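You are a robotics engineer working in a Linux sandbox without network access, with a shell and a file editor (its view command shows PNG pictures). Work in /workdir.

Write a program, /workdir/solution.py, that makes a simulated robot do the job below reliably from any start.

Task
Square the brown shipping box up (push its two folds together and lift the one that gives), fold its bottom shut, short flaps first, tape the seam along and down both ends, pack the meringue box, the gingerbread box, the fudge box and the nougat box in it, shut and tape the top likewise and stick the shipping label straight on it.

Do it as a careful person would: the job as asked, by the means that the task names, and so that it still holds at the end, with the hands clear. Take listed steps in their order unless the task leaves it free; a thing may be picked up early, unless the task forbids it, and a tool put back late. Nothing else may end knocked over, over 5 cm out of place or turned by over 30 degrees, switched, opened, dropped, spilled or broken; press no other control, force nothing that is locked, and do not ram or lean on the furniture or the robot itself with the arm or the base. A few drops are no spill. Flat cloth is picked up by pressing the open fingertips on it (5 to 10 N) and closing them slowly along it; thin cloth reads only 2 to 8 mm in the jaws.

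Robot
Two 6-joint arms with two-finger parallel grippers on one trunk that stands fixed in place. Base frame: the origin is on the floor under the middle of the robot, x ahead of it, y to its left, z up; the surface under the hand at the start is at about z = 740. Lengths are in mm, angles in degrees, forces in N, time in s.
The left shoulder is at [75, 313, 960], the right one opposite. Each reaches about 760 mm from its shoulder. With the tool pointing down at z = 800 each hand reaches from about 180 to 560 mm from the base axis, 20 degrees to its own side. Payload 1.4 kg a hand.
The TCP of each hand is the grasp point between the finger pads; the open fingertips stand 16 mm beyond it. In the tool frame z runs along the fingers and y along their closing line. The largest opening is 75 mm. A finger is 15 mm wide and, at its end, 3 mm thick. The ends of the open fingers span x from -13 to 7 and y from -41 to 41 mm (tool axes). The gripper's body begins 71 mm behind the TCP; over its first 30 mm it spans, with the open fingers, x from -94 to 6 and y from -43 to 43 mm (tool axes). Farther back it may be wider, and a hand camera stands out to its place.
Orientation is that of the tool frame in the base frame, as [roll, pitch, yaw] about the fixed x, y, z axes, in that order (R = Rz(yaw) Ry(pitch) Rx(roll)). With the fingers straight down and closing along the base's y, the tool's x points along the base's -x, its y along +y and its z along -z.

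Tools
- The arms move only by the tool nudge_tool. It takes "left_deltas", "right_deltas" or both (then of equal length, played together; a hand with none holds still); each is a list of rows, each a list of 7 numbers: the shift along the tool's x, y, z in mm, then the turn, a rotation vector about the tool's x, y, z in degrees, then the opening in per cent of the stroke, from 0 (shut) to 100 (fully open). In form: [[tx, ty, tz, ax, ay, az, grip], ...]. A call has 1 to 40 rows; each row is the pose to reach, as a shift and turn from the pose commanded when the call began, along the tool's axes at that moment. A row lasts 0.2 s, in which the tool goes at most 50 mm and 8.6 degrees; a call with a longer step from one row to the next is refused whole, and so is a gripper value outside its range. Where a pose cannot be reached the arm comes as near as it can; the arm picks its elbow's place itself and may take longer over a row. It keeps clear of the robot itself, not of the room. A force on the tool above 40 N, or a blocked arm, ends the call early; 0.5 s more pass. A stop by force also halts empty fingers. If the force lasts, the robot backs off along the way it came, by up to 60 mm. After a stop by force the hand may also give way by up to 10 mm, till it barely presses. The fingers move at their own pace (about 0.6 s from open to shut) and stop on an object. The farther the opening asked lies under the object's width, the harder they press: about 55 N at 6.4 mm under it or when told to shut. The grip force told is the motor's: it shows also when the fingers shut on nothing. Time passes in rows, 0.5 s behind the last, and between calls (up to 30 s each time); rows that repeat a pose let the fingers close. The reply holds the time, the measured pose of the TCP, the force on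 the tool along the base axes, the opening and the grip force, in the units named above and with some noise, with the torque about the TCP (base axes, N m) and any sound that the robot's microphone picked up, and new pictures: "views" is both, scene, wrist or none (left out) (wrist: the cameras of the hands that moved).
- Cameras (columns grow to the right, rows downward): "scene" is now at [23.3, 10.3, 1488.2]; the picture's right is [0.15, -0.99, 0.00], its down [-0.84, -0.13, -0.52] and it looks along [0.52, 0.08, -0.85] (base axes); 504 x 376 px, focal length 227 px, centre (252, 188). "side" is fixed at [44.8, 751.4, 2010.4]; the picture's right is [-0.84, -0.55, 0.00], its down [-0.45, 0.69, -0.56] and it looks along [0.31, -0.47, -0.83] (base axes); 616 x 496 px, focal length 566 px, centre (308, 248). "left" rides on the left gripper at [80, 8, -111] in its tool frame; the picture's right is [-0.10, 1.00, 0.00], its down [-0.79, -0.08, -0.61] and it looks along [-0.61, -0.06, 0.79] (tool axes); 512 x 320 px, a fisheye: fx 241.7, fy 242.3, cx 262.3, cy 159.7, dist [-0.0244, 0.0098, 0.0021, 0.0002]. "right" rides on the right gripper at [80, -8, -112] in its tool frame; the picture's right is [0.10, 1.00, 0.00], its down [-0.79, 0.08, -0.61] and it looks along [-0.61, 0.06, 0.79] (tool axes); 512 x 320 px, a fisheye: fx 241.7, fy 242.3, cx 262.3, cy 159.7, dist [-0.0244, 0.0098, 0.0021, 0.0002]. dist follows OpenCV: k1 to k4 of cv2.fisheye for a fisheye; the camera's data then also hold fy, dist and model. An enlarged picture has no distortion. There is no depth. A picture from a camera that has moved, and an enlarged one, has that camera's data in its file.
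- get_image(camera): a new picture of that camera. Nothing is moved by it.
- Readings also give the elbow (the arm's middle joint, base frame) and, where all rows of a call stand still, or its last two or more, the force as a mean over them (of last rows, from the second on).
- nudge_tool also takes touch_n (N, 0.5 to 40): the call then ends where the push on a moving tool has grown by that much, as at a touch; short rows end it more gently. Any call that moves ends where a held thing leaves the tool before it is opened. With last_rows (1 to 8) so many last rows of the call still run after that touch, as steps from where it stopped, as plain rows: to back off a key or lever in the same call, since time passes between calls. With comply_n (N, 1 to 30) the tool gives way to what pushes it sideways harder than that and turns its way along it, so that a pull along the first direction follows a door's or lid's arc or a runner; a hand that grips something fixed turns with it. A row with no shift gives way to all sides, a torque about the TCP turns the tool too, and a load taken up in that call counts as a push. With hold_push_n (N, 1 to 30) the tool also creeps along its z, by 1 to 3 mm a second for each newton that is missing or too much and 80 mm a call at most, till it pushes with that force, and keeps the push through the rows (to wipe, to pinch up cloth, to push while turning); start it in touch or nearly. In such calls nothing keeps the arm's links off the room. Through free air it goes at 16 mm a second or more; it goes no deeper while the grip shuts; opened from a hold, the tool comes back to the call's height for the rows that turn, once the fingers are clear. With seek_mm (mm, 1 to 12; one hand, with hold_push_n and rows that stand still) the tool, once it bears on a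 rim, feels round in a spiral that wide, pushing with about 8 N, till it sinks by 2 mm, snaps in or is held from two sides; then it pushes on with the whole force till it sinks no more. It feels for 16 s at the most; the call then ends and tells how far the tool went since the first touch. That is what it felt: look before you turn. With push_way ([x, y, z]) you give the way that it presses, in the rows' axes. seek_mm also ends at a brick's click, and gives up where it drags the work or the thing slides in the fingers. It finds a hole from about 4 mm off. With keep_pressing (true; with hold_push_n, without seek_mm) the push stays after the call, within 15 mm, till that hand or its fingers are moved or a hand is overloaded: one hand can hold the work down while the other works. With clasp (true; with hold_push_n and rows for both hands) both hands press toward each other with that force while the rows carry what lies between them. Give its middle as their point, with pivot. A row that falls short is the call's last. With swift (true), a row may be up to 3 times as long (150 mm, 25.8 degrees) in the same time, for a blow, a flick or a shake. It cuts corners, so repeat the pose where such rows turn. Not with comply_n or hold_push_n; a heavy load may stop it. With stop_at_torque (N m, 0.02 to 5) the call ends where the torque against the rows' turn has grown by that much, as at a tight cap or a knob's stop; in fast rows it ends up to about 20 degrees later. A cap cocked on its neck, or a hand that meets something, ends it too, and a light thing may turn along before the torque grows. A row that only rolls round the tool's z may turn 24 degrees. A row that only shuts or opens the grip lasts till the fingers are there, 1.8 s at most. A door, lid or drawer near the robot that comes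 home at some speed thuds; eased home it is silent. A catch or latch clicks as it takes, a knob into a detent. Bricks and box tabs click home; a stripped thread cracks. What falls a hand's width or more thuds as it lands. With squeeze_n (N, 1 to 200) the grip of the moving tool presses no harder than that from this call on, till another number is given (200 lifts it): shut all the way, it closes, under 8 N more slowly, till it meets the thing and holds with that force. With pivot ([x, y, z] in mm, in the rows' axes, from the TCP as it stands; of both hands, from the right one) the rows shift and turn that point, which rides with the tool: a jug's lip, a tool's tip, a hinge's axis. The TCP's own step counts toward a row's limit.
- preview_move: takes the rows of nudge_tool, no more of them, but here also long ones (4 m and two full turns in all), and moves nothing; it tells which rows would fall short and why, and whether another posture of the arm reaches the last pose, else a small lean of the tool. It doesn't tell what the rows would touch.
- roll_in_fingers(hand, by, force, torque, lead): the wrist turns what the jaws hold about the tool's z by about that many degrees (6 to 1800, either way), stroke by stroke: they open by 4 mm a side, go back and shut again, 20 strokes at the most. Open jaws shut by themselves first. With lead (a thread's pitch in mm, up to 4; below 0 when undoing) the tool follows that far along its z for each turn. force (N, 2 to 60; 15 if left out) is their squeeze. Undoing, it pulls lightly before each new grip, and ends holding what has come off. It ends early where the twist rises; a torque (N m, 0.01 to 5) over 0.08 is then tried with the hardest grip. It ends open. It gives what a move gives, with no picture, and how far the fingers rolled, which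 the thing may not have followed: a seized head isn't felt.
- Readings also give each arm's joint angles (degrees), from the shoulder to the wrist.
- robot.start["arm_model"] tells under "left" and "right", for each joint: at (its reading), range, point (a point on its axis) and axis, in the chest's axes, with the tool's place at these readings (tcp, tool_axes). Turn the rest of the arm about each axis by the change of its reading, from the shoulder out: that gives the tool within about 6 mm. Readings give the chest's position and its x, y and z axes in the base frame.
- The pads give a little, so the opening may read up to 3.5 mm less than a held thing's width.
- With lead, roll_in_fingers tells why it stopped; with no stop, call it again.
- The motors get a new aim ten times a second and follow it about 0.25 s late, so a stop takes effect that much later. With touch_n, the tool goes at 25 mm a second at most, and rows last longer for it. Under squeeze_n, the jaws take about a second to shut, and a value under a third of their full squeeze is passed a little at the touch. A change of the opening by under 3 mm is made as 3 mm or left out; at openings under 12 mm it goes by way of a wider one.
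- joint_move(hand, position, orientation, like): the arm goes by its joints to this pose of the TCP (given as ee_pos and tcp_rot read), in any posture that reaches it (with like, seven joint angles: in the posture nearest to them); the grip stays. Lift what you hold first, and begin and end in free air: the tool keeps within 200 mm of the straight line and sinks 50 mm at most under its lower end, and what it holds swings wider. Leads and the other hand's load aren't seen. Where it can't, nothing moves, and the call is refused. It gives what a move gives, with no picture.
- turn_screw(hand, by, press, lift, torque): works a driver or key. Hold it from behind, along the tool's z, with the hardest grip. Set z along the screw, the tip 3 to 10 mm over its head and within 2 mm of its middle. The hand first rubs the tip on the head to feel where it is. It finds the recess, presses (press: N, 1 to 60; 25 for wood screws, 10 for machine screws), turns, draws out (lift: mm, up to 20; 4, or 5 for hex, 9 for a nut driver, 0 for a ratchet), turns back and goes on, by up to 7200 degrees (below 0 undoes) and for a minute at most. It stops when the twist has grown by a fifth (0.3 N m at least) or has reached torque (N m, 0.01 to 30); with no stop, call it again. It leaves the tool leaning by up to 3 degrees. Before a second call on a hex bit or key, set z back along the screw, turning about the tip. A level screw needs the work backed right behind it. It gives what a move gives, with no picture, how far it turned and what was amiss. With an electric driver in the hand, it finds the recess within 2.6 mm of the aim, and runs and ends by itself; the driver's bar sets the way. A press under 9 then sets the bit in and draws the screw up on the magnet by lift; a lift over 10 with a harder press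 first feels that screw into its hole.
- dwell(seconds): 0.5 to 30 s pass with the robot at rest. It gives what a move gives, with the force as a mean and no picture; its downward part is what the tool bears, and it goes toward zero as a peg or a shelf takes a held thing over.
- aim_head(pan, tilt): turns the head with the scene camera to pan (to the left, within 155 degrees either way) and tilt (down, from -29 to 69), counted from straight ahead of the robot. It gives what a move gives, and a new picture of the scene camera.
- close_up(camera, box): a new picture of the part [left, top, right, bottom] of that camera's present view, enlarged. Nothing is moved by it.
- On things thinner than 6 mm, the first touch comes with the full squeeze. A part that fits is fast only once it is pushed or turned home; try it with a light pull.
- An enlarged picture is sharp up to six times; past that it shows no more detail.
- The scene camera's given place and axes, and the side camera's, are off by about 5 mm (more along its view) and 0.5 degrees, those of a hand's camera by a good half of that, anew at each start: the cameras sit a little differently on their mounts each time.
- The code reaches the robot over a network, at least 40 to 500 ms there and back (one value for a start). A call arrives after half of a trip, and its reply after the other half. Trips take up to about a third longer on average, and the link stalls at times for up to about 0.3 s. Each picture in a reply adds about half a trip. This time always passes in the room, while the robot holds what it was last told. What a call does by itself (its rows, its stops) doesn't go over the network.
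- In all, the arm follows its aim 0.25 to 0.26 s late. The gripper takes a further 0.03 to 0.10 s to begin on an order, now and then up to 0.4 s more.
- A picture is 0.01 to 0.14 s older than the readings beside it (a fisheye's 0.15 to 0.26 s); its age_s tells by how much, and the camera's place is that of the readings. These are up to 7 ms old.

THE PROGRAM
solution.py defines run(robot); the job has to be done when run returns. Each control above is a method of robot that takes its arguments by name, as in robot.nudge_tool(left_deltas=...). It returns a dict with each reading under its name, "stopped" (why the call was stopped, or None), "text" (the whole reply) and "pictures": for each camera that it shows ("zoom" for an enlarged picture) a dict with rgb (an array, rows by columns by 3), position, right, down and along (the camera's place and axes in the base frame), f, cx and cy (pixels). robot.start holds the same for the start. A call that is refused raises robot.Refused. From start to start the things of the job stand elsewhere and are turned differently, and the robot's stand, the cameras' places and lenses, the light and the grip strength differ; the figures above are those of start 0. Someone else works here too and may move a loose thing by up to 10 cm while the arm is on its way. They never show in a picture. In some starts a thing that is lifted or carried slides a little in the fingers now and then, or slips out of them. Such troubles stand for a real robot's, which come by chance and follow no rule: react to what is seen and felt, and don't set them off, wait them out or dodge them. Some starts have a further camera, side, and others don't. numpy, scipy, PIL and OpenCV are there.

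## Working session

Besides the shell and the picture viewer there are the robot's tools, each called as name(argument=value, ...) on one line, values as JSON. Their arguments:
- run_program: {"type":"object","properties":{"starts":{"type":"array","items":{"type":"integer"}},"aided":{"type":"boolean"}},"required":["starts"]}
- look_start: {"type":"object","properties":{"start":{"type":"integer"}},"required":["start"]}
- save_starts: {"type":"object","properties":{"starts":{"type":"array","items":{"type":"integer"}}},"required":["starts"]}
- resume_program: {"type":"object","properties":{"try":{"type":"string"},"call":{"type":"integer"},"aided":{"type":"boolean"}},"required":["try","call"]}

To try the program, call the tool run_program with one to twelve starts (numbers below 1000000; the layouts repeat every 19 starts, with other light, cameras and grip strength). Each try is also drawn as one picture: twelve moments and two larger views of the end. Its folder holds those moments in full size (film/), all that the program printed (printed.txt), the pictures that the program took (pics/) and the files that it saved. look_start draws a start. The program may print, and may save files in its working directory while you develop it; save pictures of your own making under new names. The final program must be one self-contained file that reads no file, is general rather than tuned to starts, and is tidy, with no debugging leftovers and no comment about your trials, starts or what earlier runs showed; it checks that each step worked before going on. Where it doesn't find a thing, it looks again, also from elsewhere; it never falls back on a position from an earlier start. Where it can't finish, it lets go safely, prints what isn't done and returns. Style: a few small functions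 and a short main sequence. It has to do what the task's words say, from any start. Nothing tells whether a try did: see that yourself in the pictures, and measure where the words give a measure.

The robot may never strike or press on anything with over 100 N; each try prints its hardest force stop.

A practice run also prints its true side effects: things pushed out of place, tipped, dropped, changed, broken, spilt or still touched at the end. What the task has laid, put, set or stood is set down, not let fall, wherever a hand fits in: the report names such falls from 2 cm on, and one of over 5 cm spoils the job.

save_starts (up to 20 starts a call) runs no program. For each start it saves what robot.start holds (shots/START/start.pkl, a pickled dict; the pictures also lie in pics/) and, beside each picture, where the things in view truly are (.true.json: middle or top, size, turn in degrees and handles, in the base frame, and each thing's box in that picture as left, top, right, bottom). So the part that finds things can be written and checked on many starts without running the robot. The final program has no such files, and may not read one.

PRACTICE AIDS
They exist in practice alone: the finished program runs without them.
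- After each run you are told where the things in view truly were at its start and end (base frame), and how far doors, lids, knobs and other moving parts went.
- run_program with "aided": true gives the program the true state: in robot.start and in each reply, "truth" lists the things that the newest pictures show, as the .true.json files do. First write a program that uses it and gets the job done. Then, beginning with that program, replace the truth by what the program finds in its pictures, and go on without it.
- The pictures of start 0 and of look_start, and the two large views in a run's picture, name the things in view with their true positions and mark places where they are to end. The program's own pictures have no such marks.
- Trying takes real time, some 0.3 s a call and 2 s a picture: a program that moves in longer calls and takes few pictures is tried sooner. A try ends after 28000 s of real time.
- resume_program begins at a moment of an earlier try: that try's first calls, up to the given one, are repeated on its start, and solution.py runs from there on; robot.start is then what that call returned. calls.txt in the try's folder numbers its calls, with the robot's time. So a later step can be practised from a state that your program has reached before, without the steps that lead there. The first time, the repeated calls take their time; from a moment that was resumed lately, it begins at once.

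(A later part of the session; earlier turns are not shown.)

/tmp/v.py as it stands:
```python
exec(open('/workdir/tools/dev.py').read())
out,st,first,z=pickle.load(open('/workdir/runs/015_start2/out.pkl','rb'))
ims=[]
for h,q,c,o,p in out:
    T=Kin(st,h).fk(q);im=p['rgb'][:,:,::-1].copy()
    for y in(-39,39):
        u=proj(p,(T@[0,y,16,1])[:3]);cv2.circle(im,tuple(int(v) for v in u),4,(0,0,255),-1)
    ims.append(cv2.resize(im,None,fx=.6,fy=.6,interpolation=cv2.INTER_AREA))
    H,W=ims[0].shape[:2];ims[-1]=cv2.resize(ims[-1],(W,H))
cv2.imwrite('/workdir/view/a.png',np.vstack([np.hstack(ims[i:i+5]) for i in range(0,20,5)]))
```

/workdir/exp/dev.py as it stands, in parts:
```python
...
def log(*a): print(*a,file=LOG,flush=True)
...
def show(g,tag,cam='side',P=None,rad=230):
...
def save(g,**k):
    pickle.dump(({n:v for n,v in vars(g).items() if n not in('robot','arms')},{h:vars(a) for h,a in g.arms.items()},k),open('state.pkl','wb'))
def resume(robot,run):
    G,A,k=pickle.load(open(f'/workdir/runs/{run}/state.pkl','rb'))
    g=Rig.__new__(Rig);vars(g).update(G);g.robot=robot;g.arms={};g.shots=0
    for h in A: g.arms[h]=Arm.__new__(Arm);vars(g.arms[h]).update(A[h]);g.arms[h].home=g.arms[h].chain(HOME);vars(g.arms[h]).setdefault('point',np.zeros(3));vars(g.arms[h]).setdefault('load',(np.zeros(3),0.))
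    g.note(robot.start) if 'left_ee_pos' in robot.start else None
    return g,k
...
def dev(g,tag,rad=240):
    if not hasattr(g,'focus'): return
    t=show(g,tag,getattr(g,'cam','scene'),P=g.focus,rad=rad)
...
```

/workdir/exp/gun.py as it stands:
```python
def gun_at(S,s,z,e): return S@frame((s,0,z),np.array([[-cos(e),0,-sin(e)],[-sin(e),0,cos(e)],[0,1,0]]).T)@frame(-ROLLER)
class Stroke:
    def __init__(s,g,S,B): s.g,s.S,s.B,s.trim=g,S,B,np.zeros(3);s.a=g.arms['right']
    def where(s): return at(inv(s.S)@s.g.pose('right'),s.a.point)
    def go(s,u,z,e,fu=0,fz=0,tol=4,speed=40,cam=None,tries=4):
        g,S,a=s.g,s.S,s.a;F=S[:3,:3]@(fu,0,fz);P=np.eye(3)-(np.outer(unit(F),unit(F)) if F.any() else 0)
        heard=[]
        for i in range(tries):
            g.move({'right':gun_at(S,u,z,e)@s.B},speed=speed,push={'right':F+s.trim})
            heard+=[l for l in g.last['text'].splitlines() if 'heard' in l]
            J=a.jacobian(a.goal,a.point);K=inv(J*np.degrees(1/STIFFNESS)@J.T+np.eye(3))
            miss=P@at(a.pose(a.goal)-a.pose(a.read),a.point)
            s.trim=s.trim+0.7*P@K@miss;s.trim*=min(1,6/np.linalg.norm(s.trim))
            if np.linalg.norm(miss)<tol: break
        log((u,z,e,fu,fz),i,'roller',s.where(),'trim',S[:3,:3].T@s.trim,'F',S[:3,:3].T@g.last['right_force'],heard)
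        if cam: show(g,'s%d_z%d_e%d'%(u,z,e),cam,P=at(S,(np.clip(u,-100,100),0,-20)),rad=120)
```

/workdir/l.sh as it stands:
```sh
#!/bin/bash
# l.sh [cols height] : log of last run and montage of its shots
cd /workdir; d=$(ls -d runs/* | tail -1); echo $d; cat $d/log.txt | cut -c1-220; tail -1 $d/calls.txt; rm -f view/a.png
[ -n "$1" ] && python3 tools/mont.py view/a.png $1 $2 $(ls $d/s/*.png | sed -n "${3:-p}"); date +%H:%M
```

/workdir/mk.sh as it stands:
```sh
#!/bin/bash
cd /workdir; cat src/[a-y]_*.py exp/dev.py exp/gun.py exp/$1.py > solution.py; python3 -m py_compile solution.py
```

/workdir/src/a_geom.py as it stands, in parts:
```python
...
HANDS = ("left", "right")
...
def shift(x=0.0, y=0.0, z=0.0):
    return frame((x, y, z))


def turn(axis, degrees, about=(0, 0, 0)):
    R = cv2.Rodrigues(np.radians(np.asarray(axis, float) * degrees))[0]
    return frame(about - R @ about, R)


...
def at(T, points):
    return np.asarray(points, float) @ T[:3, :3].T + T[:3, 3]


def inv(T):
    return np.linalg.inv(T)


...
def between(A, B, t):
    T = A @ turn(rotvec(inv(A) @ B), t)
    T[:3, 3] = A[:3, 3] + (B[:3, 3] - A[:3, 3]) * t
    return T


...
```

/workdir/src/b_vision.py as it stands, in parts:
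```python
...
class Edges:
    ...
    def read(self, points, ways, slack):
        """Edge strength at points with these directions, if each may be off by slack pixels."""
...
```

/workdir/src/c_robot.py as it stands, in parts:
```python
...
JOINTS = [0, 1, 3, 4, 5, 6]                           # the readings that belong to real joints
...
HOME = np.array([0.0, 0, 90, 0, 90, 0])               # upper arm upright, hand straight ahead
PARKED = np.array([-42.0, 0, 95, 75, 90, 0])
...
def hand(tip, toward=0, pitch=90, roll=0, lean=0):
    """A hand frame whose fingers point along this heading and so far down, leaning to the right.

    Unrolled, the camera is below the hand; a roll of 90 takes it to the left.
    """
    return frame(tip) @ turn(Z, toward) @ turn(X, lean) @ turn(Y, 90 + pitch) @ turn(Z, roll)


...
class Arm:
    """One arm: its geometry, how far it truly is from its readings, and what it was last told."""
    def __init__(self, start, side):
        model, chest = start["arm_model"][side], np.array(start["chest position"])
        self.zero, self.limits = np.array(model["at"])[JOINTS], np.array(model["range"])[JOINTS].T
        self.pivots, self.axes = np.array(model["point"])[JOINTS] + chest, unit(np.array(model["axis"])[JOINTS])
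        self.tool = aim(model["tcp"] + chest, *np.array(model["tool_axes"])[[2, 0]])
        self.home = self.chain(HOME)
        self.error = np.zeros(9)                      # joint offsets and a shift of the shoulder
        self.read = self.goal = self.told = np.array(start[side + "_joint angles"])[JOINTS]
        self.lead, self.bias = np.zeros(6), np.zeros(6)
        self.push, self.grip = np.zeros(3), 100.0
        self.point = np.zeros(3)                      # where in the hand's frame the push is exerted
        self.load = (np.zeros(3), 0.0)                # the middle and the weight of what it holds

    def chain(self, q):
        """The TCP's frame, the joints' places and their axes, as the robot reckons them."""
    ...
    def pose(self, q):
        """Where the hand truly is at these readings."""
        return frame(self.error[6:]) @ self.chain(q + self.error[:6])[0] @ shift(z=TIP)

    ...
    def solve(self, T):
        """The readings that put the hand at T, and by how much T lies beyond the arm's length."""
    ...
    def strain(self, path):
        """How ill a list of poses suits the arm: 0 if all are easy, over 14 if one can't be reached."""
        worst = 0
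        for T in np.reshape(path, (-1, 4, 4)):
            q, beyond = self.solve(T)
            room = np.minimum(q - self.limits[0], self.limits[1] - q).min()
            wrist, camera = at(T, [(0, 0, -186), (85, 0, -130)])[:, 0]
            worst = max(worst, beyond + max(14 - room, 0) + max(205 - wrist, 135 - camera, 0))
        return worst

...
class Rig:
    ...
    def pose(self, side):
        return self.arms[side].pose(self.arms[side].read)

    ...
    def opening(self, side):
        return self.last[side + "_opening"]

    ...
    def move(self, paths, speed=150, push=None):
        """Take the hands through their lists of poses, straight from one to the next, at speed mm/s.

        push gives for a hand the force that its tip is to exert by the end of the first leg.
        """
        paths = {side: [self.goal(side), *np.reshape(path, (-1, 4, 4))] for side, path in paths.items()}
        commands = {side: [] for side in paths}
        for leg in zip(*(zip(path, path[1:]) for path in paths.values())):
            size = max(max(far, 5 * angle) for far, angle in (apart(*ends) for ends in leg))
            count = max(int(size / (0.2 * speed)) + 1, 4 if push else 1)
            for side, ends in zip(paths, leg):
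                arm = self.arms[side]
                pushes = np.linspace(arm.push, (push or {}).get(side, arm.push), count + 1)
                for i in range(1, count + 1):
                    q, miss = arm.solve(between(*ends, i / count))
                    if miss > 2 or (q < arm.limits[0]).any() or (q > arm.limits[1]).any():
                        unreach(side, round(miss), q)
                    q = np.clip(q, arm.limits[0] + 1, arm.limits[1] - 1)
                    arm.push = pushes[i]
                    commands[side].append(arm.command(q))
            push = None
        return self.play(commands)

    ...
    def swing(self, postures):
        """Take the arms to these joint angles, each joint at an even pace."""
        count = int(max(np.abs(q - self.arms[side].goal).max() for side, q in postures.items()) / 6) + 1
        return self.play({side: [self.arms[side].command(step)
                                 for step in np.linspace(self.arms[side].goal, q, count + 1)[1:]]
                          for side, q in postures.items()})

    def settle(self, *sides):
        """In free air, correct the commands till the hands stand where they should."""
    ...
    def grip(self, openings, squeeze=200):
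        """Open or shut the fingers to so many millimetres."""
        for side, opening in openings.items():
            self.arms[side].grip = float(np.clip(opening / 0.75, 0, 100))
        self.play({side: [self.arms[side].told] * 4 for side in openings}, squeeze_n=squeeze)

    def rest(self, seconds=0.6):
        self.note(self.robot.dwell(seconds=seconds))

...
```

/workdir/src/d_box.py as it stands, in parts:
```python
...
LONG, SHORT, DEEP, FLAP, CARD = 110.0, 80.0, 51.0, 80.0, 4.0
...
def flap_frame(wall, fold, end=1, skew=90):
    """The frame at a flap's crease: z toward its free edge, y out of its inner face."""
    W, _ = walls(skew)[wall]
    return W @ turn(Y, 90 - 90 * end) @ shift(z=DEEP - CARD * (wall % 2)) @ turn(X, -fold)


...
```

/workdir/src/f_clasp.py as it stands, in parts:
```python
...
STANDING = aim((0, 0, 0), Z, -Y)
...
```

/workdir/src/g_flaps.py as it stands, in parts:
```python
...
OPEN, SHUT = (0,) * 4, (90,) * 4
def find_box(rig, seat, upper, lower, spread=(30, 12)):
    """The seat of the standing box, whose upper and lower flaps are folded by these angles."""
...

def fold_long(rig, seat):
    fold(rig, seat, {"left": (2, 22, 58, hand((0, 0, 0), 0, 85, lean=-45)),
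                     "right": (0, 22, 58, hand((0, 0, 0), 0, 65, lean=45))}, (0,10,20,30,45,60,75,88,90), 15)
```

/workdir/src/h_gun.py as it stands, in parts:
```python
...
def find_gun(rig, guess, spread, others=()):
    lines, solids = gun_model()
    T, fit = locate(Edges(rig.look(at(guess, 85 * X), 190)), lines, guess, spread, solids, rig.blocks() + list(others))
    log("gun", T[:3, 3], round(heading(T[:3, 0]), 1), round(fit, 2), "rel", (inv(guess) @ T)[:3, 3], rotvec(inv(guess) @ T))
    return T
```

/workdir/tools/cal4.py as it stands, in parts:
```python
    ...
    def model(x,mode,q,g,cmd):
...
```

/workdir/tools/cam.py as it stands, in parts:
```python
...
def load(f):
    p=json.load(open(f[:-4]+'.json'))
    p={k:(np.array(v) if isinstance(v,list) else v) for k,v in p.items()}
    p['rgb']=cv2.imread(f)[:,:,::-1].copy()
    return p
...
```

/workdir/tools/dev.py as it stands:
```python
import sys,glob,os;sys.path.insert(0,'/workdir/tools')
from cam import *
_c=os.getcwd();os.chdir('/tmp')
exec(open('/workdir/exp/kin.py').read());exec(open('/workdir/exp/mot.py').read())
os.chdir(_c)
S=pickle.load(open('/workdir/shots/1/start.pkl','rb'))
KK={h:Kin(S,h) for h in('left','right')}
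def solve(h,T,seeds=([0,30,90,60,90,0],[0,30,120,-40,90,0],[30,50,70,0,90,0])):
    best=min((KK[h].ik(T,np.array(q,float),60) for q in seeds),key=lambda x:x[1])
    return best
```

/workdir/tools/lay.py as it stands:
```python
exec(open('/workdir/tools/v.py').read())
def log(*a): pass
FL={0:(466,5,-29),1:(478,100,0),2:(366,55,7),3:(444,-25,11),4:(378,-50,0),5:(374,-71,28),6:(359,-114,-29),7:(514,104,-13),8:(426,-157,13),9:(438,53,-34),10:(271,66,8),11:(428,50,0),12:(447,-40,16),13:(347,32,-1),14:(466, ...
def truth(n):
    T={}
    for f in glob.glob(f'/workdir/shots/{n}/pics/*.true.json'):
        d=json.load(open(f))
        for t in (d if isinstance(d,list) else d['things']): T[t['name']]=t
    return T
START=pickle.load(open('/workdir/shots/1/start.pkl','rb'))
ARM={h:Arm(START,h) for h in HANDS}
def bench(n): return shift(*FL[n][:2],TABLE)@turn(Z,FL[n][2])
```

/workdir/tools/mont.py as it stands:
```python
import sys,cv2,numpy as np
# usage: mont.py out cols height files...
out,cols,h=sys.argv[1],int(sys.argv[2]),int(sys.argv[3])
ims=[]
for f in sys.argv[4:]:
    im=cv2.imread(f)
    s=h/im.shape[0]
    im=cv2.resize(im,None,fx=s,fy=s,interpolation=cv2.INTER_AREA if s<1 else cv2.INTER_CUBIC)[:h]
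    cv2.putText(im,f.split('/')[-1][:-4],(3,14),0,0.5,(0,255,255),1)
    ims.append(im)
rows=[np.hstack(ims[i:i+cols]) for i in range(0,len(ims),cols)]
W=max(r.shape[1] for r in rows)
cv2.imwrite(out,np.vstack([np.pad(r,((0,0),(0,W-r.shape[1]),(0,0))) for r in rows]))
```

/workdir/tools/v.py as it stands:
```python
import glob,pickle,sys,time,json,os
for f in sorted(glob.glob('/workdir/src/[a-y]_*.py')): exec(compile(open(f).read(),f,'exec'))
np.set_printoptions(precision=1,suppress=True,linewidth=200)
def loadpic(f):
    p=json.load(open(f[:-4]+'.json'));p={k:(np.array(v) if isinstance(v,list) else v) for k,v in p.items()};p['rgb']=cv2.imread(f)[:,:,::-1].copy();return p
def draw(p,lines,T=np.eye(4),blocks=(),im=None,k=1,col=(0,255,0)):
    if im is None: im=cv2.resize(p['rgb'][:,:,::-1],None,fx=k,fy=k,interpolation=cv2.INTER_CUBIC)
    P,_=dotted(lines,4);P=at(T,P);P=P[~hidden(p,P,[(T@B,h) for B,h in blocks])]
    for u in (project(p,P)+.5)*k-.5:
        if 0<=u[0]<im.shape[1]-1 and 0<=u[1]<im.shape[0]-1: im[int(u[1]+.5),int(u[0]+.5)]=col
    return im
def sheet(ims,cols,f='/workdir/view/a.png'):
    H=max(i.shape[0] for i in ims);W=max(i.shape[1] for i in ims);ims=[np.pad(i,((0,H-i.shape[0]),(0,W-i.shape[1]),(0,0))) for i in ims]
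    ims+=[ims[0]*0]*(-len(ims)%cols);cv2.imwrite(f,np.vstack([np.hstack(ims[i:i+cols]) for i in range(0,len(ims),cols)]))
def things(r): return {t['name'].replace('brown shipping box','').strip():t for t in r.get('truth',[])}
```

```bash
cd /workdir; cat > exp/e32.py <<'E'
def run(robot):
    g,k=resume(robot,'055_start1');g.focus=np.array([470,-30,930.]);g.cam='scene'
    seat,B,S,H=k['seat'],k['B'],k['S'],k['H'];a=g.arms['right'];st_=Stroke(g,S,B);go=st_.go
    g.watch=None
    def gun(): 
        find_gun(g,g.pose('right')@inv(B),(8,8,8,5,5,8));log('open',g.opening('right'))
    go(-140,-70,97,tol=2);gun();go(-127,-70,97);go(-126,-70,97,8)
    for z in (-55,-40,-25,-8): go(-126,z,97,8,speed=25);log(g.opening('right'))
    gun();go(-127,-8,97,0.01);go(-128,20,97,tol=3);go(-108,20,97,tol=3);go(-108,12,97,0,-8);
    go(-85,12,92,0,-8);go(-55,12,83,0,-8,cam='side');go(-20,12,72,0,-8)
    g.move({'left':[H,shift(z=25)@H@shift(z=-30)]},speed=40,push={'left':np.zeros(3)});g.swing({'left':PARKED})
    go(15,12,62,0,-8);go(50,12,55,0,-8);go(80,12,50,0,-8);go(100,12,48,0,-8);gun()
    show(g,'end','side',P=at(S,(-20,0,-20)),rad=170)
    save(g,**k)
E
./mk.sh e32
```

```text
(no output)
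```

resume_program(try="055_start1", call=371)

```text
start 1: the program ran to its end; ended at 794 s after 54 calls; force stops 0; side effects: order gun is still touched; picture: runs/062_start1/film.png
truly, at the start (base frame, mm): meringue box middle [409.0, 337.0, 761.0], turned -169.0 degrees; brown shipping box inside top [433.0, 180.0, 823.0], turned -90.0 degrees; gingerbread box middle [401.0, 509.0, 757.0], turned -46.0 degrees; fudge box middle [491.0, -370.0, 755.0], turned 93.0 degrees; nougat box middle [379.0, -408.0, 754.0], turned 130.0 degrees; shipping label middle [583.0, 400.0, 815.0], turned -90.0 degrees; short toadstool stem middle [448.0, -570.0, 777.0], turned -90.0 degrees; tall toadstool stem middle [498.0, -620.0, 788.0], turned -90.0 degrees; chocolate fir middle [548.0, -570.0, 795.0], turned -90.0 degrees; red tape gun middle [486.0, -204.0, 769.0], turned -2.0 degrees; short toadstool stem middle [448.0, -670.0, 777.0], turned -90.0 degrees; chocolate fir middle [548.0, -620.0, 795.0], turned -90.0 degrees; cake pillar middle [598.0, -570.0, 801.0], turned -90.0 degrees; drying block middle [523.0, -645.0, 754.0], turned -90.0 degrees; chocolate fir middle [548.0, -670.0, 795.0], turned -90.0 degrees; cake pillar middle [598.0, -620.0, 801.0], turned -90.0 degrees
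truly, at the end (base frame, mm): brown shipping box middle [382.0, 241.0, 871.0], turned -71.0 degrees; meringue box middle [396.0, 392.0, 761.0], turned -161.0 degrees; brown shipping box inside top [460.0, 268.0, 916.0], turned -71.0 degrees; gingerbread box middle [401.0, 509.0, 757.0], turned -46.0 degrees; fudge box middle [491.0, -370.0, 755.0], turned 93.0 degrees; nougat box middle [379.0, -408.0, 754.0], turned 130.0 degrees; red tape gun middle [444.0, 152.0, 1039.0], turned -73.0 degrees; brown shipping box front bottom flap middle [413.0, 251.0, 947.0], turned to 52.6 degrees (shut 90.0, open 0.0); brown shipping box right bottom flap middle [483.0, 200.0, 920.0], turned to 87.3 degrees (shut 90.0, open 0.0); brown shipping box back bottom flap middle [507.0, 284.0, 947.0], turned to 52.3 degrees (shut 90.0, open 0.0); brown shipping box left bottom flap middle [436.0, 335.0, 920.0], turned to 87.3 degrees (shut 90.0, open 0.0); brown shipping box right wall middle [497.0, 162.0, 871.0], turned to 89.9 degrees (shut 90.0, open 0.0); brown shipping box left wall middle [423.0, 373.0, 871.0], turned to 89.9 degrees (shut 90.0, open 0.0); brown shipping box back wall middle [537.0, 294.0, 871.0], turned to 90.1 degrees (shut 90.0, open 0.0); brown shipping box front top flap middle [382.0, 240.0, 780.0], turned to -1.0 degrees (shut 90.0, open 0.0); brown shipping box right top flap middle [496.0, 162.0, 784.0], turned to 0.4 degrees (shut 90.0, open 0.0)
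truly, parts that move: brown shipping box left bottom flap turns from 90 (shut) to 0 (open) degrees: 90 at the start, 87.3 to 90 on the way, 87.3 at the end; brown shipping box left wall turns from 90 (shut) to 0 (open) degrees: 89.4 at the start, 88.7 to 89.9 on the way, 89.9 at the end; brown shipping box front bottom flap turns from 90 (shut) to 0 (open) degrees: 90.3 at the start, 52.3 to 90.3 on the way, 52.6 at the end; brown shipping box back bottom flap turns from 90 (shut) to 0 (open) degrees: 90.3 at the start, 52.3 to 90.3 on the way, 52.3 at the end; brown shipping box back wall turns from 90 (shut) to 0 (open) degrees: 90.6 at the start, 90.1 to 91.3 on the way, 90.1 at the end; brown shipping box left top flap turns from 90 (shut) to 0 (open) degrees: 0 at the start, 0 to 0 on the way, 0 at the end; brown shipping box right bottom flap turns from 90 (shut) to 0 (open) degrees: 90 at the start, 87.3 to 90 on the way, 87.3 at the end; brown shipping box front top flap turns from 90 (shut) to 0 (open) degrees: -1.1 at the start, -1.5 to -1 on the way, -1 at the end
```

```bash
cd /workdir; ./l.sh 2 480
```

```text
runs/062_start1
(-140, -70, 97, 0, 0) 1 roller [-139.1    1.3  -70.9] trim [ 0.  -0.7 -0.2] F [-1.4  0.9  0.8] []
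gun [ 528.5 -190.8 1077.3] 111.5 0.71 rel [ 0.9 -0.4  3.8] [-0.1 -0.   0.6]
open 21.8
(-127, -70, 97, 0, 0) 0 roller [-126.9   -0.1  -71.5] trim [-0.1 -0.4  0. ] F [-3.1 -6.  -3.1] []
(-126, -70, 97, 8, 0) 0 roller [-119.4    0.1  -69.8] trim [-0.1 -0.5 -0. ] F [-10.   -6.9  -2.9] []
(-126, -55, 97, 8, 0) 3 roller [-118.3    2.3  -57.7] trim [-0.1  1.   2.7] F [ -8.2   0.4 -10.6] []
21.8
(-126, -40, 97, 8, 0) 1 roller [-117.9   -2.8  -37.9] trim [-0.1  1.8  2.9] F [ -8.3  -0.7 -10.4] ['heard: rip']
21.8
(-126, -25, 97, 8, 0) 0 roller [-117.9   -2.1  -22.7] trim [-0.1  2.   2.9] F [ -8.2   0.  -12. ] []
21.8
(-126, -8, 97, 8, 0) 0 roller [-117.7   -0.5   -8.6] trim [-0.1  2.2  3. ] F [ -8.5   0.5 -11.1] ['heard: rip']
21.8
gun [ 527.6 -176.4 1136.8] 111.2 0.77 rel [2.4 5.1 0.4] [ 1.8 -0.4  1.6]
open 21.8
(-127, -8, 97, 0.01, 0) 0 roller [-125.3   -1.4   -7. ] trim [-0.1  2.4  3.1] F [ 0.3  0.6 -9.9] []
(-128, 20, 97, 0, 0) 3 roller [-123.8    0.8   22. ] trim [-1.3  2.3  2.2] F [ 1.5 -1.2 -9.2] []
(-108, 20, 97, 0, 0) 1 roller [-110.1   -1.4   21.2] trim [-1.   2.4  2. ] F [-1.6 -8.  -2.4] []
(-108, 12, 97, 0, -8) 3 roller [-123.4   20.6  -37.3] trim [ 2.  -5.7  0.2] F [-3.1  4.8 -2.9] ['heard: snap']
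(-85, 12, 92, 0, -8) 3 roller [-122.1   21.8  -36. ] trim [ 2.7 -5.3  0. ] F [-7.2  7.5 -7.8] []
(-55, 12, 83, 0, -8) 3 roller [-117.6   27.3  -37.2] trim [ 3.2 -5.1  0. ] F [-12.4   7.7  -7.5] []
s-55_z12_e83 |  | in None None | box None None | tips [438.   70.  922.1] [ 508.5  -94.  1072.2]
(-20, 12, 72, 0, -8) 3 roller [-108.2   40.2  -33.1] trim [ 3.3 -5.   0. ] F [-17.1   7.9  -7. ] []
(15, 12, 62, 0, -8) 3 roller [ 19.3   9.  -26.8] trim [-1.4 -5.8  0. ] F [-3.4  5.6 -4.8] []
(50, 12, 55, 0, -8) 3 roller [ 46.6   2.6 -27.8] trim [-0.6 -6.   0. ] F [-6.3  4.4 -4.5] []
(80, 12, 50, 0, -8) 2 roller [ 82.5  -0.7 -29.4] trim [-1.3 -4.7  0. ] F [-9.2  7.6 -6. ] []
(100, 12, 48, 0, -8) 0 roller [ 98.   -2.  -28.8] trim [-1.1 -4.3  0. ] F [-13.9  10.8  -6.6] []
gun [ 399.9  206.  1101.2] -68.7 0.78 rel [-2.5 10.5 12.1] [-0.8  3.9 -0.6]
open 21.8
end |  | in None None | box None None | tips [ 252.7  471.8 1001.1] [ 426.3  190.3 1057.4]
425 793.4 s close_up
10:27
```

View /workdir/view/a.png

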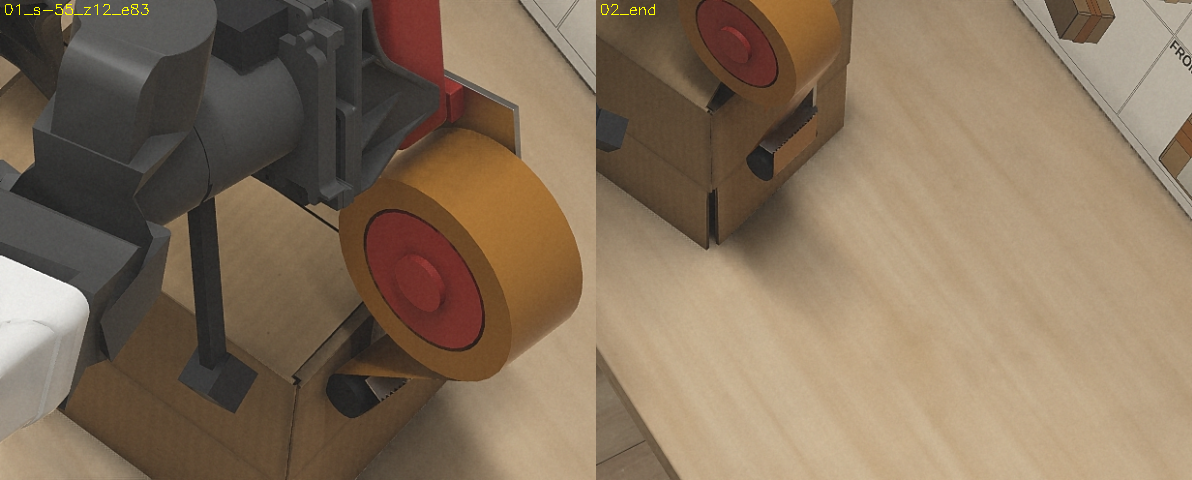

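```bash
cd /workdir; python3 - <<'E'
s=open('/workdir/exp/e32.py').read()
s=s.replace("gun();go(-127,-8,97,0.01);go(-128,20,97,tol=3);go(-108,20,97,tol=3);go(-108,12,97,0,-8);","go(-126,-3,97,6);go(-127,-3,97,0.01);go(-128,20,97,tol=3);go(-99,18,97,tol=2);go(-99,12,97,0,-2,tol=2);go(-99,12,97,0,-5,tol=2);go(-99,12,97,0,-8)")
s=s.replace("go(-140,-70,97,tol=2);gun()","go(-140,-70,97,tol=2)").replace("(-55,-40,-25,-8)","(-55,-40,-25,-12)").replace(";log(g.opening('right'))","")
s=s.replace("show(g,'end','side',P=at(S,(-20,0,-20)),rad=170)","show(g,'end','side',P=at(S,(-70,0,-20)),rad=110)")
open('/workdir/exp/e32.py','w').write(s)
E
./mk.sh e32
```

```text
(no output)
```

resume_program(try="055_start1", call=371)

```text
start 1: the program ran to its end; ended at 786 s after 49 calls; force stops 0; side effects: order gun is still touched; picture: runs/063_start1/film.png
truly, at the start (base frame, mm): meringue box middle [409.0, 337.0, 761.0], turned -169.0 degrees; brown shipping box inside top [433.0, 180.0, 823.0], turned -90.0 degrees; gingerbread box middle [401.0, 509.0, 757.0], turned -46.0 degrees; fudge box middle [491.0, -370.0, 755.0], turned 93.0 degrees; nougat box middle [379.0, -408.0, 754.0], turned 130.0 degrees; shipping label middle [583.0, 400.0, 815.0], turned -90.0 degrees; short toadstool stem middle [448.0, -570.0, 777.0], turned -90.0 degrees; tall toadstool stem middle [498.0, -620.0, 788.0], turned -90.0 degrees; chocolate fir middle [548.0, -570.0, 795.0], turned -90.0 degrees; red tape gun middle [486.0, -204.0, 769.0], turned -2.0 degrees; short toadstool stem middle [448.0, -670.0, 777.0], turned -90.0 degrees; chocolate fir middle [548.0, -620.0, 795.0], turned -90.0 degrees; cake pillar middle [598.0, -570.0, 801.0], turned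 -90.0 degrees; drying block middle [523.0, -645.0, 754.0], turned -90.0 degrees; chocolate fir middle [548.0, -670.0, 795.0], turned -90.0 degrees; cake pillar middle [598.0, -620.0, 801.0], turned -90.0 degrees
truly, at the end (base frame, mm): brown shipping box middle [406.0, -23.0, 871.0], turned -70.0 degrees; meringue box middle [409.0, 338.0, 761.0], turned -168.0 degrees; brown shipping box inside top [483.0, 4.0, 916.0], turned -70.0 degrees; gingerbread box middle [401.0, 509.0, 757.0], turned -46.0 degrees; fudge box middle [491.0, -370.0, 755.0], turned 93.0 degrees; nougat box middle [379.0, -408.0, 754.0], turned 130.0 degrees; shipping label middle [583.0, 400.0, 815.0], turned -90.0 degrees; red tape gun middle [434.0, 153.0, 1074.0], turned -71.0 degrees; brown shipping box left bottom flap middle [459.0, 71.0, 918.0], turned to 90.0 degrees (shut 90.0, open 0.0); brown shipping box left wall middle [446.0, 109.0, 871.0], turned to 89.4 degrees (shut 90.0, open 0.0); brown shipping box front bottom flap middle [444.0, -9.0, 922.0], turned to 90.3 degrees (shut 90.0, open 0.0); brown shipping box back bottom flap middle [522.0, 17.0, 922.0], turned to 90.3 degrees (shut 90.0, open 0.0); brown shipping box back wall middle [560.0, 30.0, 871.0], turned to 90.6 degrees (shut 90.0, open 0.0); brown shipping box left top flap middle [446.0, 109.0, 784.0], turned to 0.0 degrees (shut 90.0, open 0.0); brown shipping box right bottom flap middle [507.0, -63.0, 918.0], turned to 90.0 degrees (shut 90.0, open 0.0); brown shipping box front top flap middle [405.0, -23.0, 780.0], turned to -0.5 degrees (shut 90.0, open 0.0)
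truly, parts that move: brown shipping box left bottom flap turns from 90 (shut) to 0 (open) degrees: 90 at the start, 90 to 90 on the way, 90 at the end; brown shipping box left wall turns from 90 (shut) to 0 (open) degrees: 89.4 at the start, 89.4 to 89.4 on the way, 89.4 at the end; brown shipping box front bottom flap turns from 90 (shut) to 0 (open) degrees: 90.3 at the start, 90.3 to 90.3 on the way, 90.3 at the end; brown shipping box back bottom flap turns from 90 (shut) to 0 (open) degrees: 90.3 at the start, 90.3 to 90.3 on the way, 90.3 at the end; brown shipping box back wall turns from 90 (shut) to 0 (open) degrees: 90.6 at the start, 90.6 to 90.6 on the way, 90.6 at the end; brown shipping box left top flap turns from 90 (shut) to 0 (open) degrees: 0 at the start, 0 to 0 on the way, 0 at the end; brown shipping box right bottom flap turns from 90 (shut) to 0 (open) degrees: 90 at the start, 90 to 90 on the way, 90 at the end; brown shipping box front top flap turns from 90 (shut) to 0 (open) degrees: -1.1 at the start, -1.5 to -0.5 on the way, -0.5 at the end
```

```bash
cd /workdir; ./l.sh 2 480
```

```text
runs/063_start1
(-140, -70, 97, 0, 0) 1 roller [-139.1    1.3  -70.9] trim [ 0.  -0.7 -0.2] F [-1.4  0.9  0.8] []
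(-127, -70, 97, 0, 0) 0 roller [-127.8   -0.2  -71.5] trim [ 0.  -0.4  0. ] F [-3.1 -6.  -3.1] []
(-126, -70, 97, 8, 0) 0 roller [-118.9   -0.   -69.6] trim [ 0.  -0.5 -0. ] F [-10.4  -7.7  -3. ] []
(-126, -55, 97, 8, 0) 3 roller [-118.2    2.7  -58.8] trim [0.  1.  2.7] F [ -7.8   1.3 -11.9] []
(-126, -40, 97, 8, 0) 3 roller [-117.8   -3.1  -36.4] trim [0.  2.1 2.5] F [-7.7 -1.  -9.6] ['heard: rip']
(-126, -25, 97, 8, 0) 0 roller [-117.5    0.4  -28.4] trim [0.  2.5 3. ] F [ -7.8  -0.3 -10.4] []
(-126, -12, 97, 8, 0) 2 roller [-117.3    2.6  -14.7] trim [0.  2.2 3.4] F [ -7.5  -1.2 -10.3] ['heard: rip']
(-126, -3, 97, 6, 0) 3 roller [-67.2   6.2  14.7] trim [ 0.  -4.7 -3.7] F [-0.2  5.  -5. ] ['heard: rip']
(-127, -3, 97, 0.01, 0) 3 roller [-126.5   -3.4    2.4] trim [ 0.  -4.  -4.5] F [ 1.6  2.  -2.6] []
(-128, 20, 97, 0, 0) 3 roller [-128.3    2.    11.8] trim [-0.7 -1.3 -0.1] F [ 1.3  2.4 -9.4] []
(-99, 18, 97, 0, 0) 3 roller [-101.7   -3.8   18.9] trim [-0.2  1.8  1.9] F [-1.7 -8.9 -1.8] []
(-99, 12, 97, 0, -2) 2 roller [-98.5   1.8   8.3] trim [0.4 0.5 1.9] F [-0.9 -1.3 -0.4] []
(-99, 12, 97, 0, -5) 0 roller [-98.5   1.5   7. ] trim [0.4 0.1 1.9] F [ 0.3 -1.4  2.5] []
(-99, 12, 97, 0, -8) 0 roller [-98.9   2.4   6. ] trim [ 0.5 -0.4  1.9] F [-0.8 -0.4  4.2] []
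(-85, 12, 92, 0, -8) 0 roller [-82.9   2.    6. ] trim [ 0.4 -0.8  1.9] F [-3.2  7.1 -2.7] ['heard: rip']
(-55, 12, 83, 0, -8) 0 roller [-53.7  -0.3   5.6] trim [ 0.3 -0.7  1.9] F [-3.4  8.3 -2.5] ['heard: rip, rip']
s-55_z12_e83 |  | in None None | box None None | tips [440.8  66.6 922.1] [ 499.9  -58.4 1118.3]
(-20, 12, 72, 0, -8) 0 roller [-19.5   1.5   6.2] trim [ 0.3 -1.   1.9] F [-5.5  6.7 -2.7] ['heard: rip']
(15, 12, 62, 0, -8) 0 roller [16.8  0.7  6.1] trim [ 0.2 -1.2  1.9] F [-7.2  5.7 -3. ] ['heard: rip']
(50, 12, 55, 0, -8) 0 roller [52.8 -0.8  5.6] trim [ 0.  -1.2  1.9] F [-8.6  6.7 -2.5] ['heard: rip']
(80, 12, 50, 0, -8) 0 roller [81.2 -1.   6. ] trim [-0.  -1.1  1.9] F [-10.4   7.8  -2.5] ['heard: rip']
(100, 12, 48, 0, -8) 0 roller [101.6  -0.4   5.1] trim [-0.1 -1.1  1.9] F [-12.    7.8  -3. ] ['heard: rip']
gun [ 394.2  210.1 1131.2] -69.8 0.76 rel [-1.   7.9  5. ] [0.5 1.2 1. ]
open 21.8
end |  | in None None | box None None | tips [ 253.7  471.5 1000.3] [ 416.1  191.5 1091.4]
420 785.8 s close_up
10:30
```

View /workdir/view/a.png

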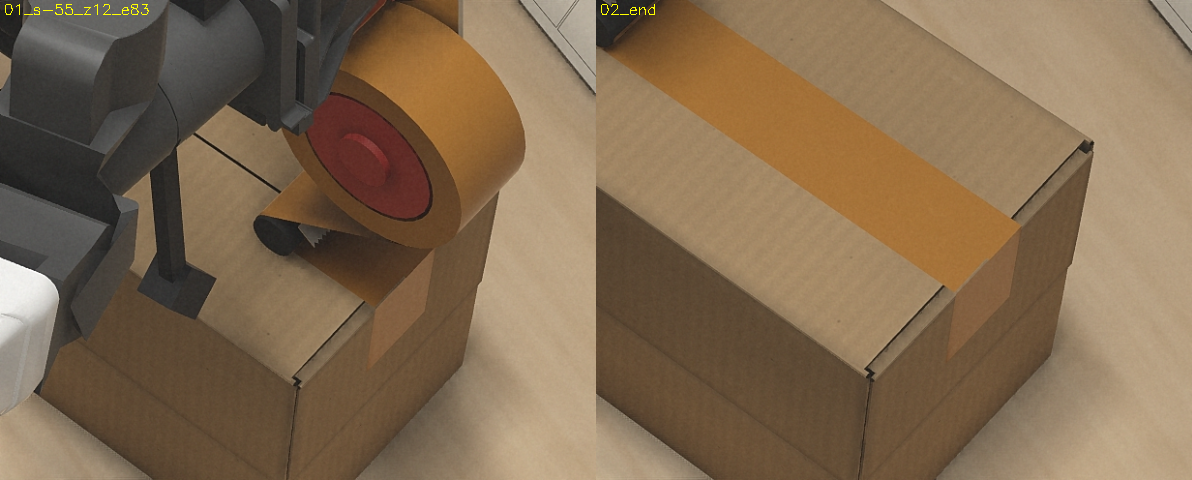

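```bash
cd /workdir
python3 - <<'E'
s=open('/workdir/src/g_flaps.py').read()
s=s[:s.index('def fold_long')]+'''def pinching(seat, wall, angle=0, back=0):
    """The left hand on the near end of a long flap that is folded by this angle."""
    way = 1 if wall == 0 else -1
    return (seat @ STANDING @ flap_frame(wall, angle)
            @ hand((-way * (LONG - CARD - 30), -CARD / 2, 52), 90 - 90 * way, 20) @ shift(z=-back))


def pinch(rig, seat, wall):
    rig.grip({"left": 36})
    rig.move({"left": [pinching(seat, wall, back=back) for back in (90, 45)]})
    rig.settle("left")
    rig.move({"left": pinching(seat, wall)}, speed=50)
    rig.settle("left")
    rig.grip({"left": 0})
    dev(rig, "pinch")


def bend(rig, seat, wall):
    rig.move({"left": pinching(seat, wall)}, push={"left": -6 * Z})
    rig.move({"left": [pinching(seat, wall, angle) for angle in (15, 30, 50, 65, 78)]}, speed=60)
    dev(rig, "bent")


def unpinch(rig, seat, wall):
    rig.rest(12)
    rig.move({"left": [pinching(seat, wall, angle) for angle in (60, 47)]}, speed=60, push={"left": np.zeros(3)})
    rig.grip({"left": 30})
    rig.move({"left": pinching(seat, wall, 47, 90)}, speed=80)
    dev(rig, "open")


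def fold_long(rig, seat, spot):
    """Take the box to its spot by one long flap, and bend both in while the short ones are held down."""
    pinch(rig, seat, 2)
    rig.move({"left": [shift(z=10) @ pinching(between(seat, spot, t), 2) for t in np.linspace(0, 1, 5)]}, speed=50)
    rig.settle("left")
    dev(rig, "moved")
    rig.move({"left": pinching(spot, 2)}, speed=30)
    holder = spot @ hand((-28, 0, DEEP - 10), 0, 62)
    rig.grip({"right": 75})
    rig.move({"right": [shift(z=110) @ holder, shift(z=45) @ holder]})
    rig.settle("right")
    rig.move({"right": holder}, speed=40, push={"right": -1.5 * Z})
    dev(rig, "hold")
    bend(rig, spot, 2)
    rig.move({"right": [shift(z=60) @ holder, shift(z=100) @ holder @ shift(z=-30)]}, push={"right": np.zeros(3)})
    rig.swing({"right": PARKED})
    unpinch(rig, spot, 2)
    pinch(rig, spot, 0)
    bend(rig, spot, 0)
    unpinch(rig, spot, 0)
'''
open('/workdir/src/g_flaps.py','w').write(s)
E
cat > exp/e33.py <<'E'
def run(robot):
    g,k=resume(robot,'048_start1');g.focus=np.array([465,0,930.]);g.cam='scene'
    spot=shift(480,25,871)@turn(Z,57)
    fold_long(g,k['seat'],spot)
    g.swing({h:PARKED for h in HANDS});dev(g,'end')
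    seat=find_box(g,spot,(45,88,45,88),OPEN);save(g,seat=seat)
E
./mk.sh e33; python3 - <<'E'
exec(open('/workdir/tools/lay.py').read())
for z in (871,795):
  for y in (-110,-40,30):
    s=shift(480,y,z)@turn(Z,57)
    print(z,y,[[round(ARM['left'].strain(pinching(s,w,a,b))) for a,b in ((0,90),(0,0),(40,0),(78,0),(47,90))] for w in (2,0)],round(ARM['right'].strain([shift(z=d)@s@hand((-28,0,DEEP-10),0,62) for d in (0,110)])))
E
```

```text
871 -110 [[0, 0, 0, 0, 20], [51, 0, 0, 0, 0]] 0
871 -40 [[0, 0, 0, 0, 20], [51, 0, 0, 3, 0]] 0
871 30 [[0, 0, 0, 7, 20], [51, 0, 0, 7, 0]] 12
795 -110 [[0, 0, 0, 3, 20], [51, 0, 0, 14, 0]] 0
795 -40 [[0, 0, 0, 15, 20], [51, 0, 0, 22, 3]] 0
795 30 [[0, 0, 0, 28, 30], [51, 0, 0, 27, 9]] 0
```

```bash
cd /workdir; python3 - <<'E'
exec(open('/workdir/tools/lay.py').read())
def pinching(seat, wall, angle, p):
    way = 1 if wall == 0 else -1
    return seat @ STANDING @ flap_frame(wall, angle) @ hand((-way * (LONG - CARD - 30), -CARD / 2, 52), 90 - 90 * way, p)
a=ARM['left']
for z in (871,795):
  for y in (-40,30):
   for p in (10,20,35):
    s=shift(480,y,z)@turn(Z,57)
    print(z,y,p,[(a.solve(pinching(s,w,an,p))[0].round(),round(a.strain(pinching(s,w,an,p)))) for w,an in ((2,78),(0,0),(0,78))])
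E
```

```text
871 -40 10 [(array([ 52.,  29., 145., -82., 119., -77.]), 8), (array([ 59.,   7., 136., -42., 115.,   5.]), 0), (array([ 35.,  28., 149., -85.,  83.,  78.]), 11)]
871 -40 20 [(array([ 56.,  29., 139., -73., 132., -75.]), 0), (array([ 57.,   5., 126., -20., 113.,   9.]), 0), (array([ 30.,  27., 145., -77.,  68.,  77.]), 3)]
871 -40 35 [(array([ 59.,  31., 127., -54., 150., -68.]), 0), (array([ 55.,   9., 109.,   9., 108.,  13.]), 0), (array([ 24.,  27., 136., -64.,  47.,  74.]), 0)]
871 30 10 [(array([ 42.,  25., 157., -90., 109., -77.]), 16), (array([ 51.,  -5., 148., -43., 107.,   3.]), 0), (array([ 23.,  25., 157., -90.,  70.,  77.]), 16)]
871 30 20 [(array([ 48.,  23., 152., -81., 124., -76.]), 7), (array([ 50.,  -7., 139., -21., 106.,   6.]), 0), (array([ 17.,  23., 152., -81.,  55.,  76.]), 7)]
871 30 35 [(array([ 52.,  24., 142., -64., 143., -71.]), 0), (array([ 48.,  -3., 122.,   7., 102.,   9.]), 0), (array([ 13.,  24., 142., -64.,  36.,  71.]), 0)]
795 -40 10 [(array([ 52.,  50., 141., -99., 119., -77.]), 25), (array([ 59.,  22., 141., -62., 115.,   5.]), 0), (array([  35.,   50.,  145., -103.,   83.,   78.]), 29)]
795 -40 20 [(array([ 56.,  48., 136., -89., 132., -75.]), 15), (array([ 57.,  16., 134., -39., 113.,   9.]), 0), (array([ 30.,  48., 142., -96.,  68.,  77.]), 22)]
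795 -40 35 [(array([ 59.,  47., 126., -69., 150., -68.]), 0), (array([ 55.,  15., 120.,  -8., 108.,  13.]), 0), (array([ 24.,  46., 134., -81.,  47.,  74.]), 7)]
795 30 10 [(array([  42.,   51.,  153., -112.,  109.,  -77.]), 38), (array([ 51.,  14., 155., -69., 107.,   3.]), 0), (array([  23.,   51.,  153., -112.,   70.,   77.]), 38)]
795 30 20 [(array([  48.,   47.,  149., -102.,  124.,  -76.]), 28), (array([ 50.,   6., 148., -43., 106.,   6.]), 0), (array([  17.,   47.,  149., -101.,   55.,   76.]), 27)]
795 30 35 [(array([ 52.,  44., 140., -82., 143., -71.]), 8), (array([ 48.,   5., 133., -12., 102.,   9.]), 0), (array([ 13.,  44., 140., -82.,  36.,  71.]), 8)]
```

```bash
cd /workdir; python3 - <<'E'
s=open('/workdir/src/g_flaps.py').read()
s=s[:s.index('def pinching')]+'''def pinching(seat, wall, angle=0, above=0):
    """The left hand on the near end of a long flap that is folded by this angle."""
    way = 1 if wall == 0 else -1
    return (seat @ STANDING @ flap_frame(wall, angle)
            @ hand((-way * (LONG - CARD - 25), -CARD / 2, 50 + above), 90 - 90 * way, 30))


def pinch(rig, seat, wall):
    rig.grip({"left": 36})
    rig.move({"left": [pinching(seat, wall, above=above) for above in (110, 50)]})
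    rig.settle("left")
    rig.move({"left": pinching(seat, wall)}, speed=50)
    rig.settle("left")
    rig.grip({"left": 0})
    dev(rig, "pinch")


def bend(rig, seat, wall):
    rig.move({"left": pinching(seat, wall)}, push={"left": -6 * Z})
    rig.move({"left": [pinching(seat, wall, angle) for angle in (15, 30, 50, 62, 72)]}, speed=60)
    dev(rig, "bent")


def unpinch(rig, seat, wall):
    rig.rest(12)
    rig.move({"left": [pinching(seat, wall, angle) for angle in (58, 43)]}, speed=60, push={"left": np.zeros(3)})
    rig.grip({"left": 30})
    rig.move({"left": [pinching(seat, wall, 43, 45), shift(z=70) @ pinching(seat, wall, 25, 55)]}, speed=80)
    dev(rig, "open")


'''+s[s.index('def fold_long'):]
open('/workdir/src/g_flaps.py','w').write(s)
s=open('/workdir/src/c_robot.py').read()
s=s.replace('''self.zero, self.limits = np.array(model["at"])[JOINTS], np.array(model["range"])[JOINTS].T''','''self.zero, self.limits = np.array(model["at"])[JOINTS], (np.array(model["range"])[JOINTS] + (1, -1)).T''')
s=s.replace("q = np.clip(q, arm.limits[0] + 1, arm.limits[1] - 1)","q = np.clip(q, *arm.limits)").replace("max(14 - room, 0)","max(13 - room, 0)")
open('/workdir/src/c_robot.py','w').write(s)
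s=open('/workdir/exp/dev.py').read()
s=s.replace("g.arms[h].home=g.arms[h].chain(HOME);","g.arms[h].home=g.arms[h].chain(HOME);g.arms[h].limits=Arm(START,h).limits;").replace("def resume(robot,run):","def resume(robot,run):\n    START=pickle.load(open('/workdir/shots/1/start.pkl','rb'))")
open('/workdir/exp/dev.py','w').write(s)
E
./mk.sh e33
```

```text
(no output)
```

resume_program(try="048_start1", call=214, aided=true)

```text
start 1: the program ran to its end; ended at 541 s after 53 calls; force stops 0; side effects: none; picture: runs/064_start1/film.png
truly, at the start (base frame, mm): meringue box middle [409.0, 337.0, 761.0], turned -169.0 degrees; brown shipping box inside top [433.0, 180.0, 823.0], turned -90.0 degrees; gingerbread box middle [401.0, 509.0, 757.0], turned -46.0 degrees; fudge box middle [491.0, -370.0, 755.0], turned 93.0 degrees; nougat box middle [379.0, -408.0, 754.0], turned 130.0 degrees; shipping label middle [583.0, 400.0, 815.0], turned -90.0 degrees; short toadstool stem middle [448.0, -570.0, 777.0], turned -90.0 degrees; tall toadstool stem middle [498.0, -620.0, 788.0], turned -90.0 degrees; chocolate fir middle [548.0, -570.0, 795.0], turned -90.0 degrees; red tape gun middle [486.0, -204.0, 769.0], turned -2.0 degrees; short toadstool stem middle [448.0, -670.0, 777.0], turned -90.0 degrees; chocolate fir middle [548.0, -620.0, 795.0], turned -90.0 degrees; cake pillar middle [598.0, -570.0, 801.0], turned -90.0 degrees; drying block middle [523.0, -645.0, 754.0], turned -90.0 degrees; chocolate fir middle [548.0, -670.0, 795.0], turned -90.0 degrees; cake pillar middle [598.0, -620.0, 801.0], turned -90.0 degrees
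truly, at the end (base frame, mm): brown shipping box middle [438.0, -30.0, 871.0], turned -40.0 degrees; meringue box middle [409.0, 338.0, 761.0], turned -168.0 degrees; brown shipping box inside top [491.0, 32.0, 916.0], turned -40.0 degrees; gingerbread box middle [401.0, 509.0, 757.0], turned -46.0 degrees; fudge box middle [491.0, -370.0, 755.0], turned 93.0 degrees; nougat box middle [379.0, -408.0, 754.0], turned 130.0 degrees; shipping label middle [583.0, 400.0, 815.0], turned -90.0 degrees; short toadstool stem middle [448.0, -570.0, 777.0], turned -90.0 degrees; short toadstool stem middle [448.0, -670.0, 777.0], turned -90.0 degrees; tall toadstool stem middle [498.0, -620.0, 788.0], turned -90.0 degrees; chocolate fir middle [548.0, -570.0, 795.0], turned -90.0 degrees; chocolate fir middle [548.0, -620.0, 795.0], turned -90.0 degrees; drying block middle [523.0, -645.0, 754.0], turned -90.0 degrees; chocolate fir middle [548.0, -670.0, 795.0], turned -90.0 degrees; cake pillar middle [598.0, -570.0, 801.0], turned -90.0 degrees; brown shipping box left wall middle [406.0, 104.0, 871.0], turned to 89.6 degrees (shut 90.0, open 0.0)
truly, parts that move: brown shipping box back bottom flap turns from 90 (shut) to 0 (open) degrees: 0.4 at the start, -2 to 68.6 on the way, 32.9 at the end; brown shipping box left bottom flap turns from 90 (shut) to 0 (open) degrees: 80.8 at the start, 80.7 to 89.9 on the way, 85.1 at the end; brown shipping box left wall turns from 90 (shut) to 0 (open) degrees: 89.9 at the start, 87.5 to 89.9 on the way, 89.6 at the end; brown shipping box back wall turns from 90 (shut) to 0 (open) degrees: 90.1 at the start, 90.1 to 92.4 on the way, 90.4 at the end; brown shipping box front bottom flap turns from 90 (shut) to 0 (open) degrees: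 0.5 at the start, -15.1 to 49.4 on the way, 27.4 at the end; brown shipping box right bottom flap turns from 90 (shut) to 0 (open) degrees: 80.9 at the start, 80.7 to 89.9 on the way, 85.9 at the end; brown shipping box left top flap turns from 90 (shut) to 0 (open) degrees: 0 at the start, 0 to 0 on the way, 0 at the end; brown shipping box back top flap turns from 90 (shut) to 0 (open) degrees: 1.1 at the start, 0.8 to 1.1 on the way, 1 at the end
```

```bash
cd /workdir; ./l.sh 5 300
```

```text
runs/064_start1
pinch | btf=1 bw=90 lbf=81 lw=90 rbf=81 rw=90 | in [478.0, 7.0, 916.0] -71.0 | box [401.0, -20.0, 871.0] 90 | tips [518.2 107.5 971.1] [ 245.6 -497.2 1001.6]
moved | bbf=-2 btf=1 bw=92 lbf=81 lw=88 rbf=81 rw=88 | in [486.0, 34.0, 920.0] -33.0 | box [442.0, -33.0, 872.0] 87 | tips [456.  139.1 981.3] [ 244.7 -497.6 1001.2]
UNREACH 1 right 2 [ 32.4  48.   23.7  85.7  81.7 -19.6]
UNREACH 2 right 21 [ 34.   54.3  13.7  89.3  80.5 -23.1]
UNREACH 3 right 9 [ 34.   56.3  13.7  87.4  80.5 -23.1]
hold | bw=92 ftf=1 lbf=90 lw=88 rbf=90 rw=88 | in [484.0, 33.0, 917.0] -33.0 | box [440.0, -34.0, 871.0] 89 | tips [454.9 139.1 974.6] [461.   -0.9 920.2]
bent | bbf=68 bw=92 fbf=-15 ftf=-1 lbf=90 lw=88 rbf=89 rw=88 | in [489.0, 32.0, 917.0] -33.0 | box [444.0, -36.0, 871.0] 89 | tips [429.9  97.8 939.8] [464.1   2.4 920.7]
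open | bbf=39 bw=92 fbf=-4 lbf=84 lw=88 rbf=88 rw=88 | in [488.0, 30.0, 916.0] -34.0 | box [442.0, -38.0, 871.0] 90 | tips [ 431.4   97.7 1093. ] [ 246.5 -498.5 1009.5]
pinch | bbf=39 bw=92 fbf=-1 lbf=83 lw=88 rbf=88 rw=88 | in [487.0, 30.0, 916.0] -33.0 | box [442.0, -38.0, 871.0] 90 | tips [369.1  -2.  973.8] [ 246.2 -498.1 1009.5]
bent | bbf=32 bw=90 fbf=49 lbf=87 lw=90 rbf=87 rw=90 | in [520.0, 43.0, 946.0] -31.0 | box [478.0, -35.0, 920.0] 102 | tips [418.1  49.8 973.2] [ 246.3 -498.1 1009.1]
open | bbf=33 bw=90 fbf=27 lbf=85 lw=90 rbf=86 rw=90 | in [491.0, 32.0, 916.0] -40.0 | box [438.0, -30.0, 871.0] 90 | tips [ 397.    34.5 1093.3] [ 245.7 -498.1 1009.1]
end | lw=90 | in [491.0, 32.0, 916.0] -40.0 | box [438.0, -30.0, 871.0] 90 | tips [260.8 478.3 998.6] [ 245.8 -498.  1009.1]
box 90 [478.5  28.4 871. ] 49.3 0.43
box 86 [479.2  27.2 871. ] 50.3 0.37
box 94 [479.   27.7 871. ] 48.1 0.34
267 540.7 s close_up
10:37
```

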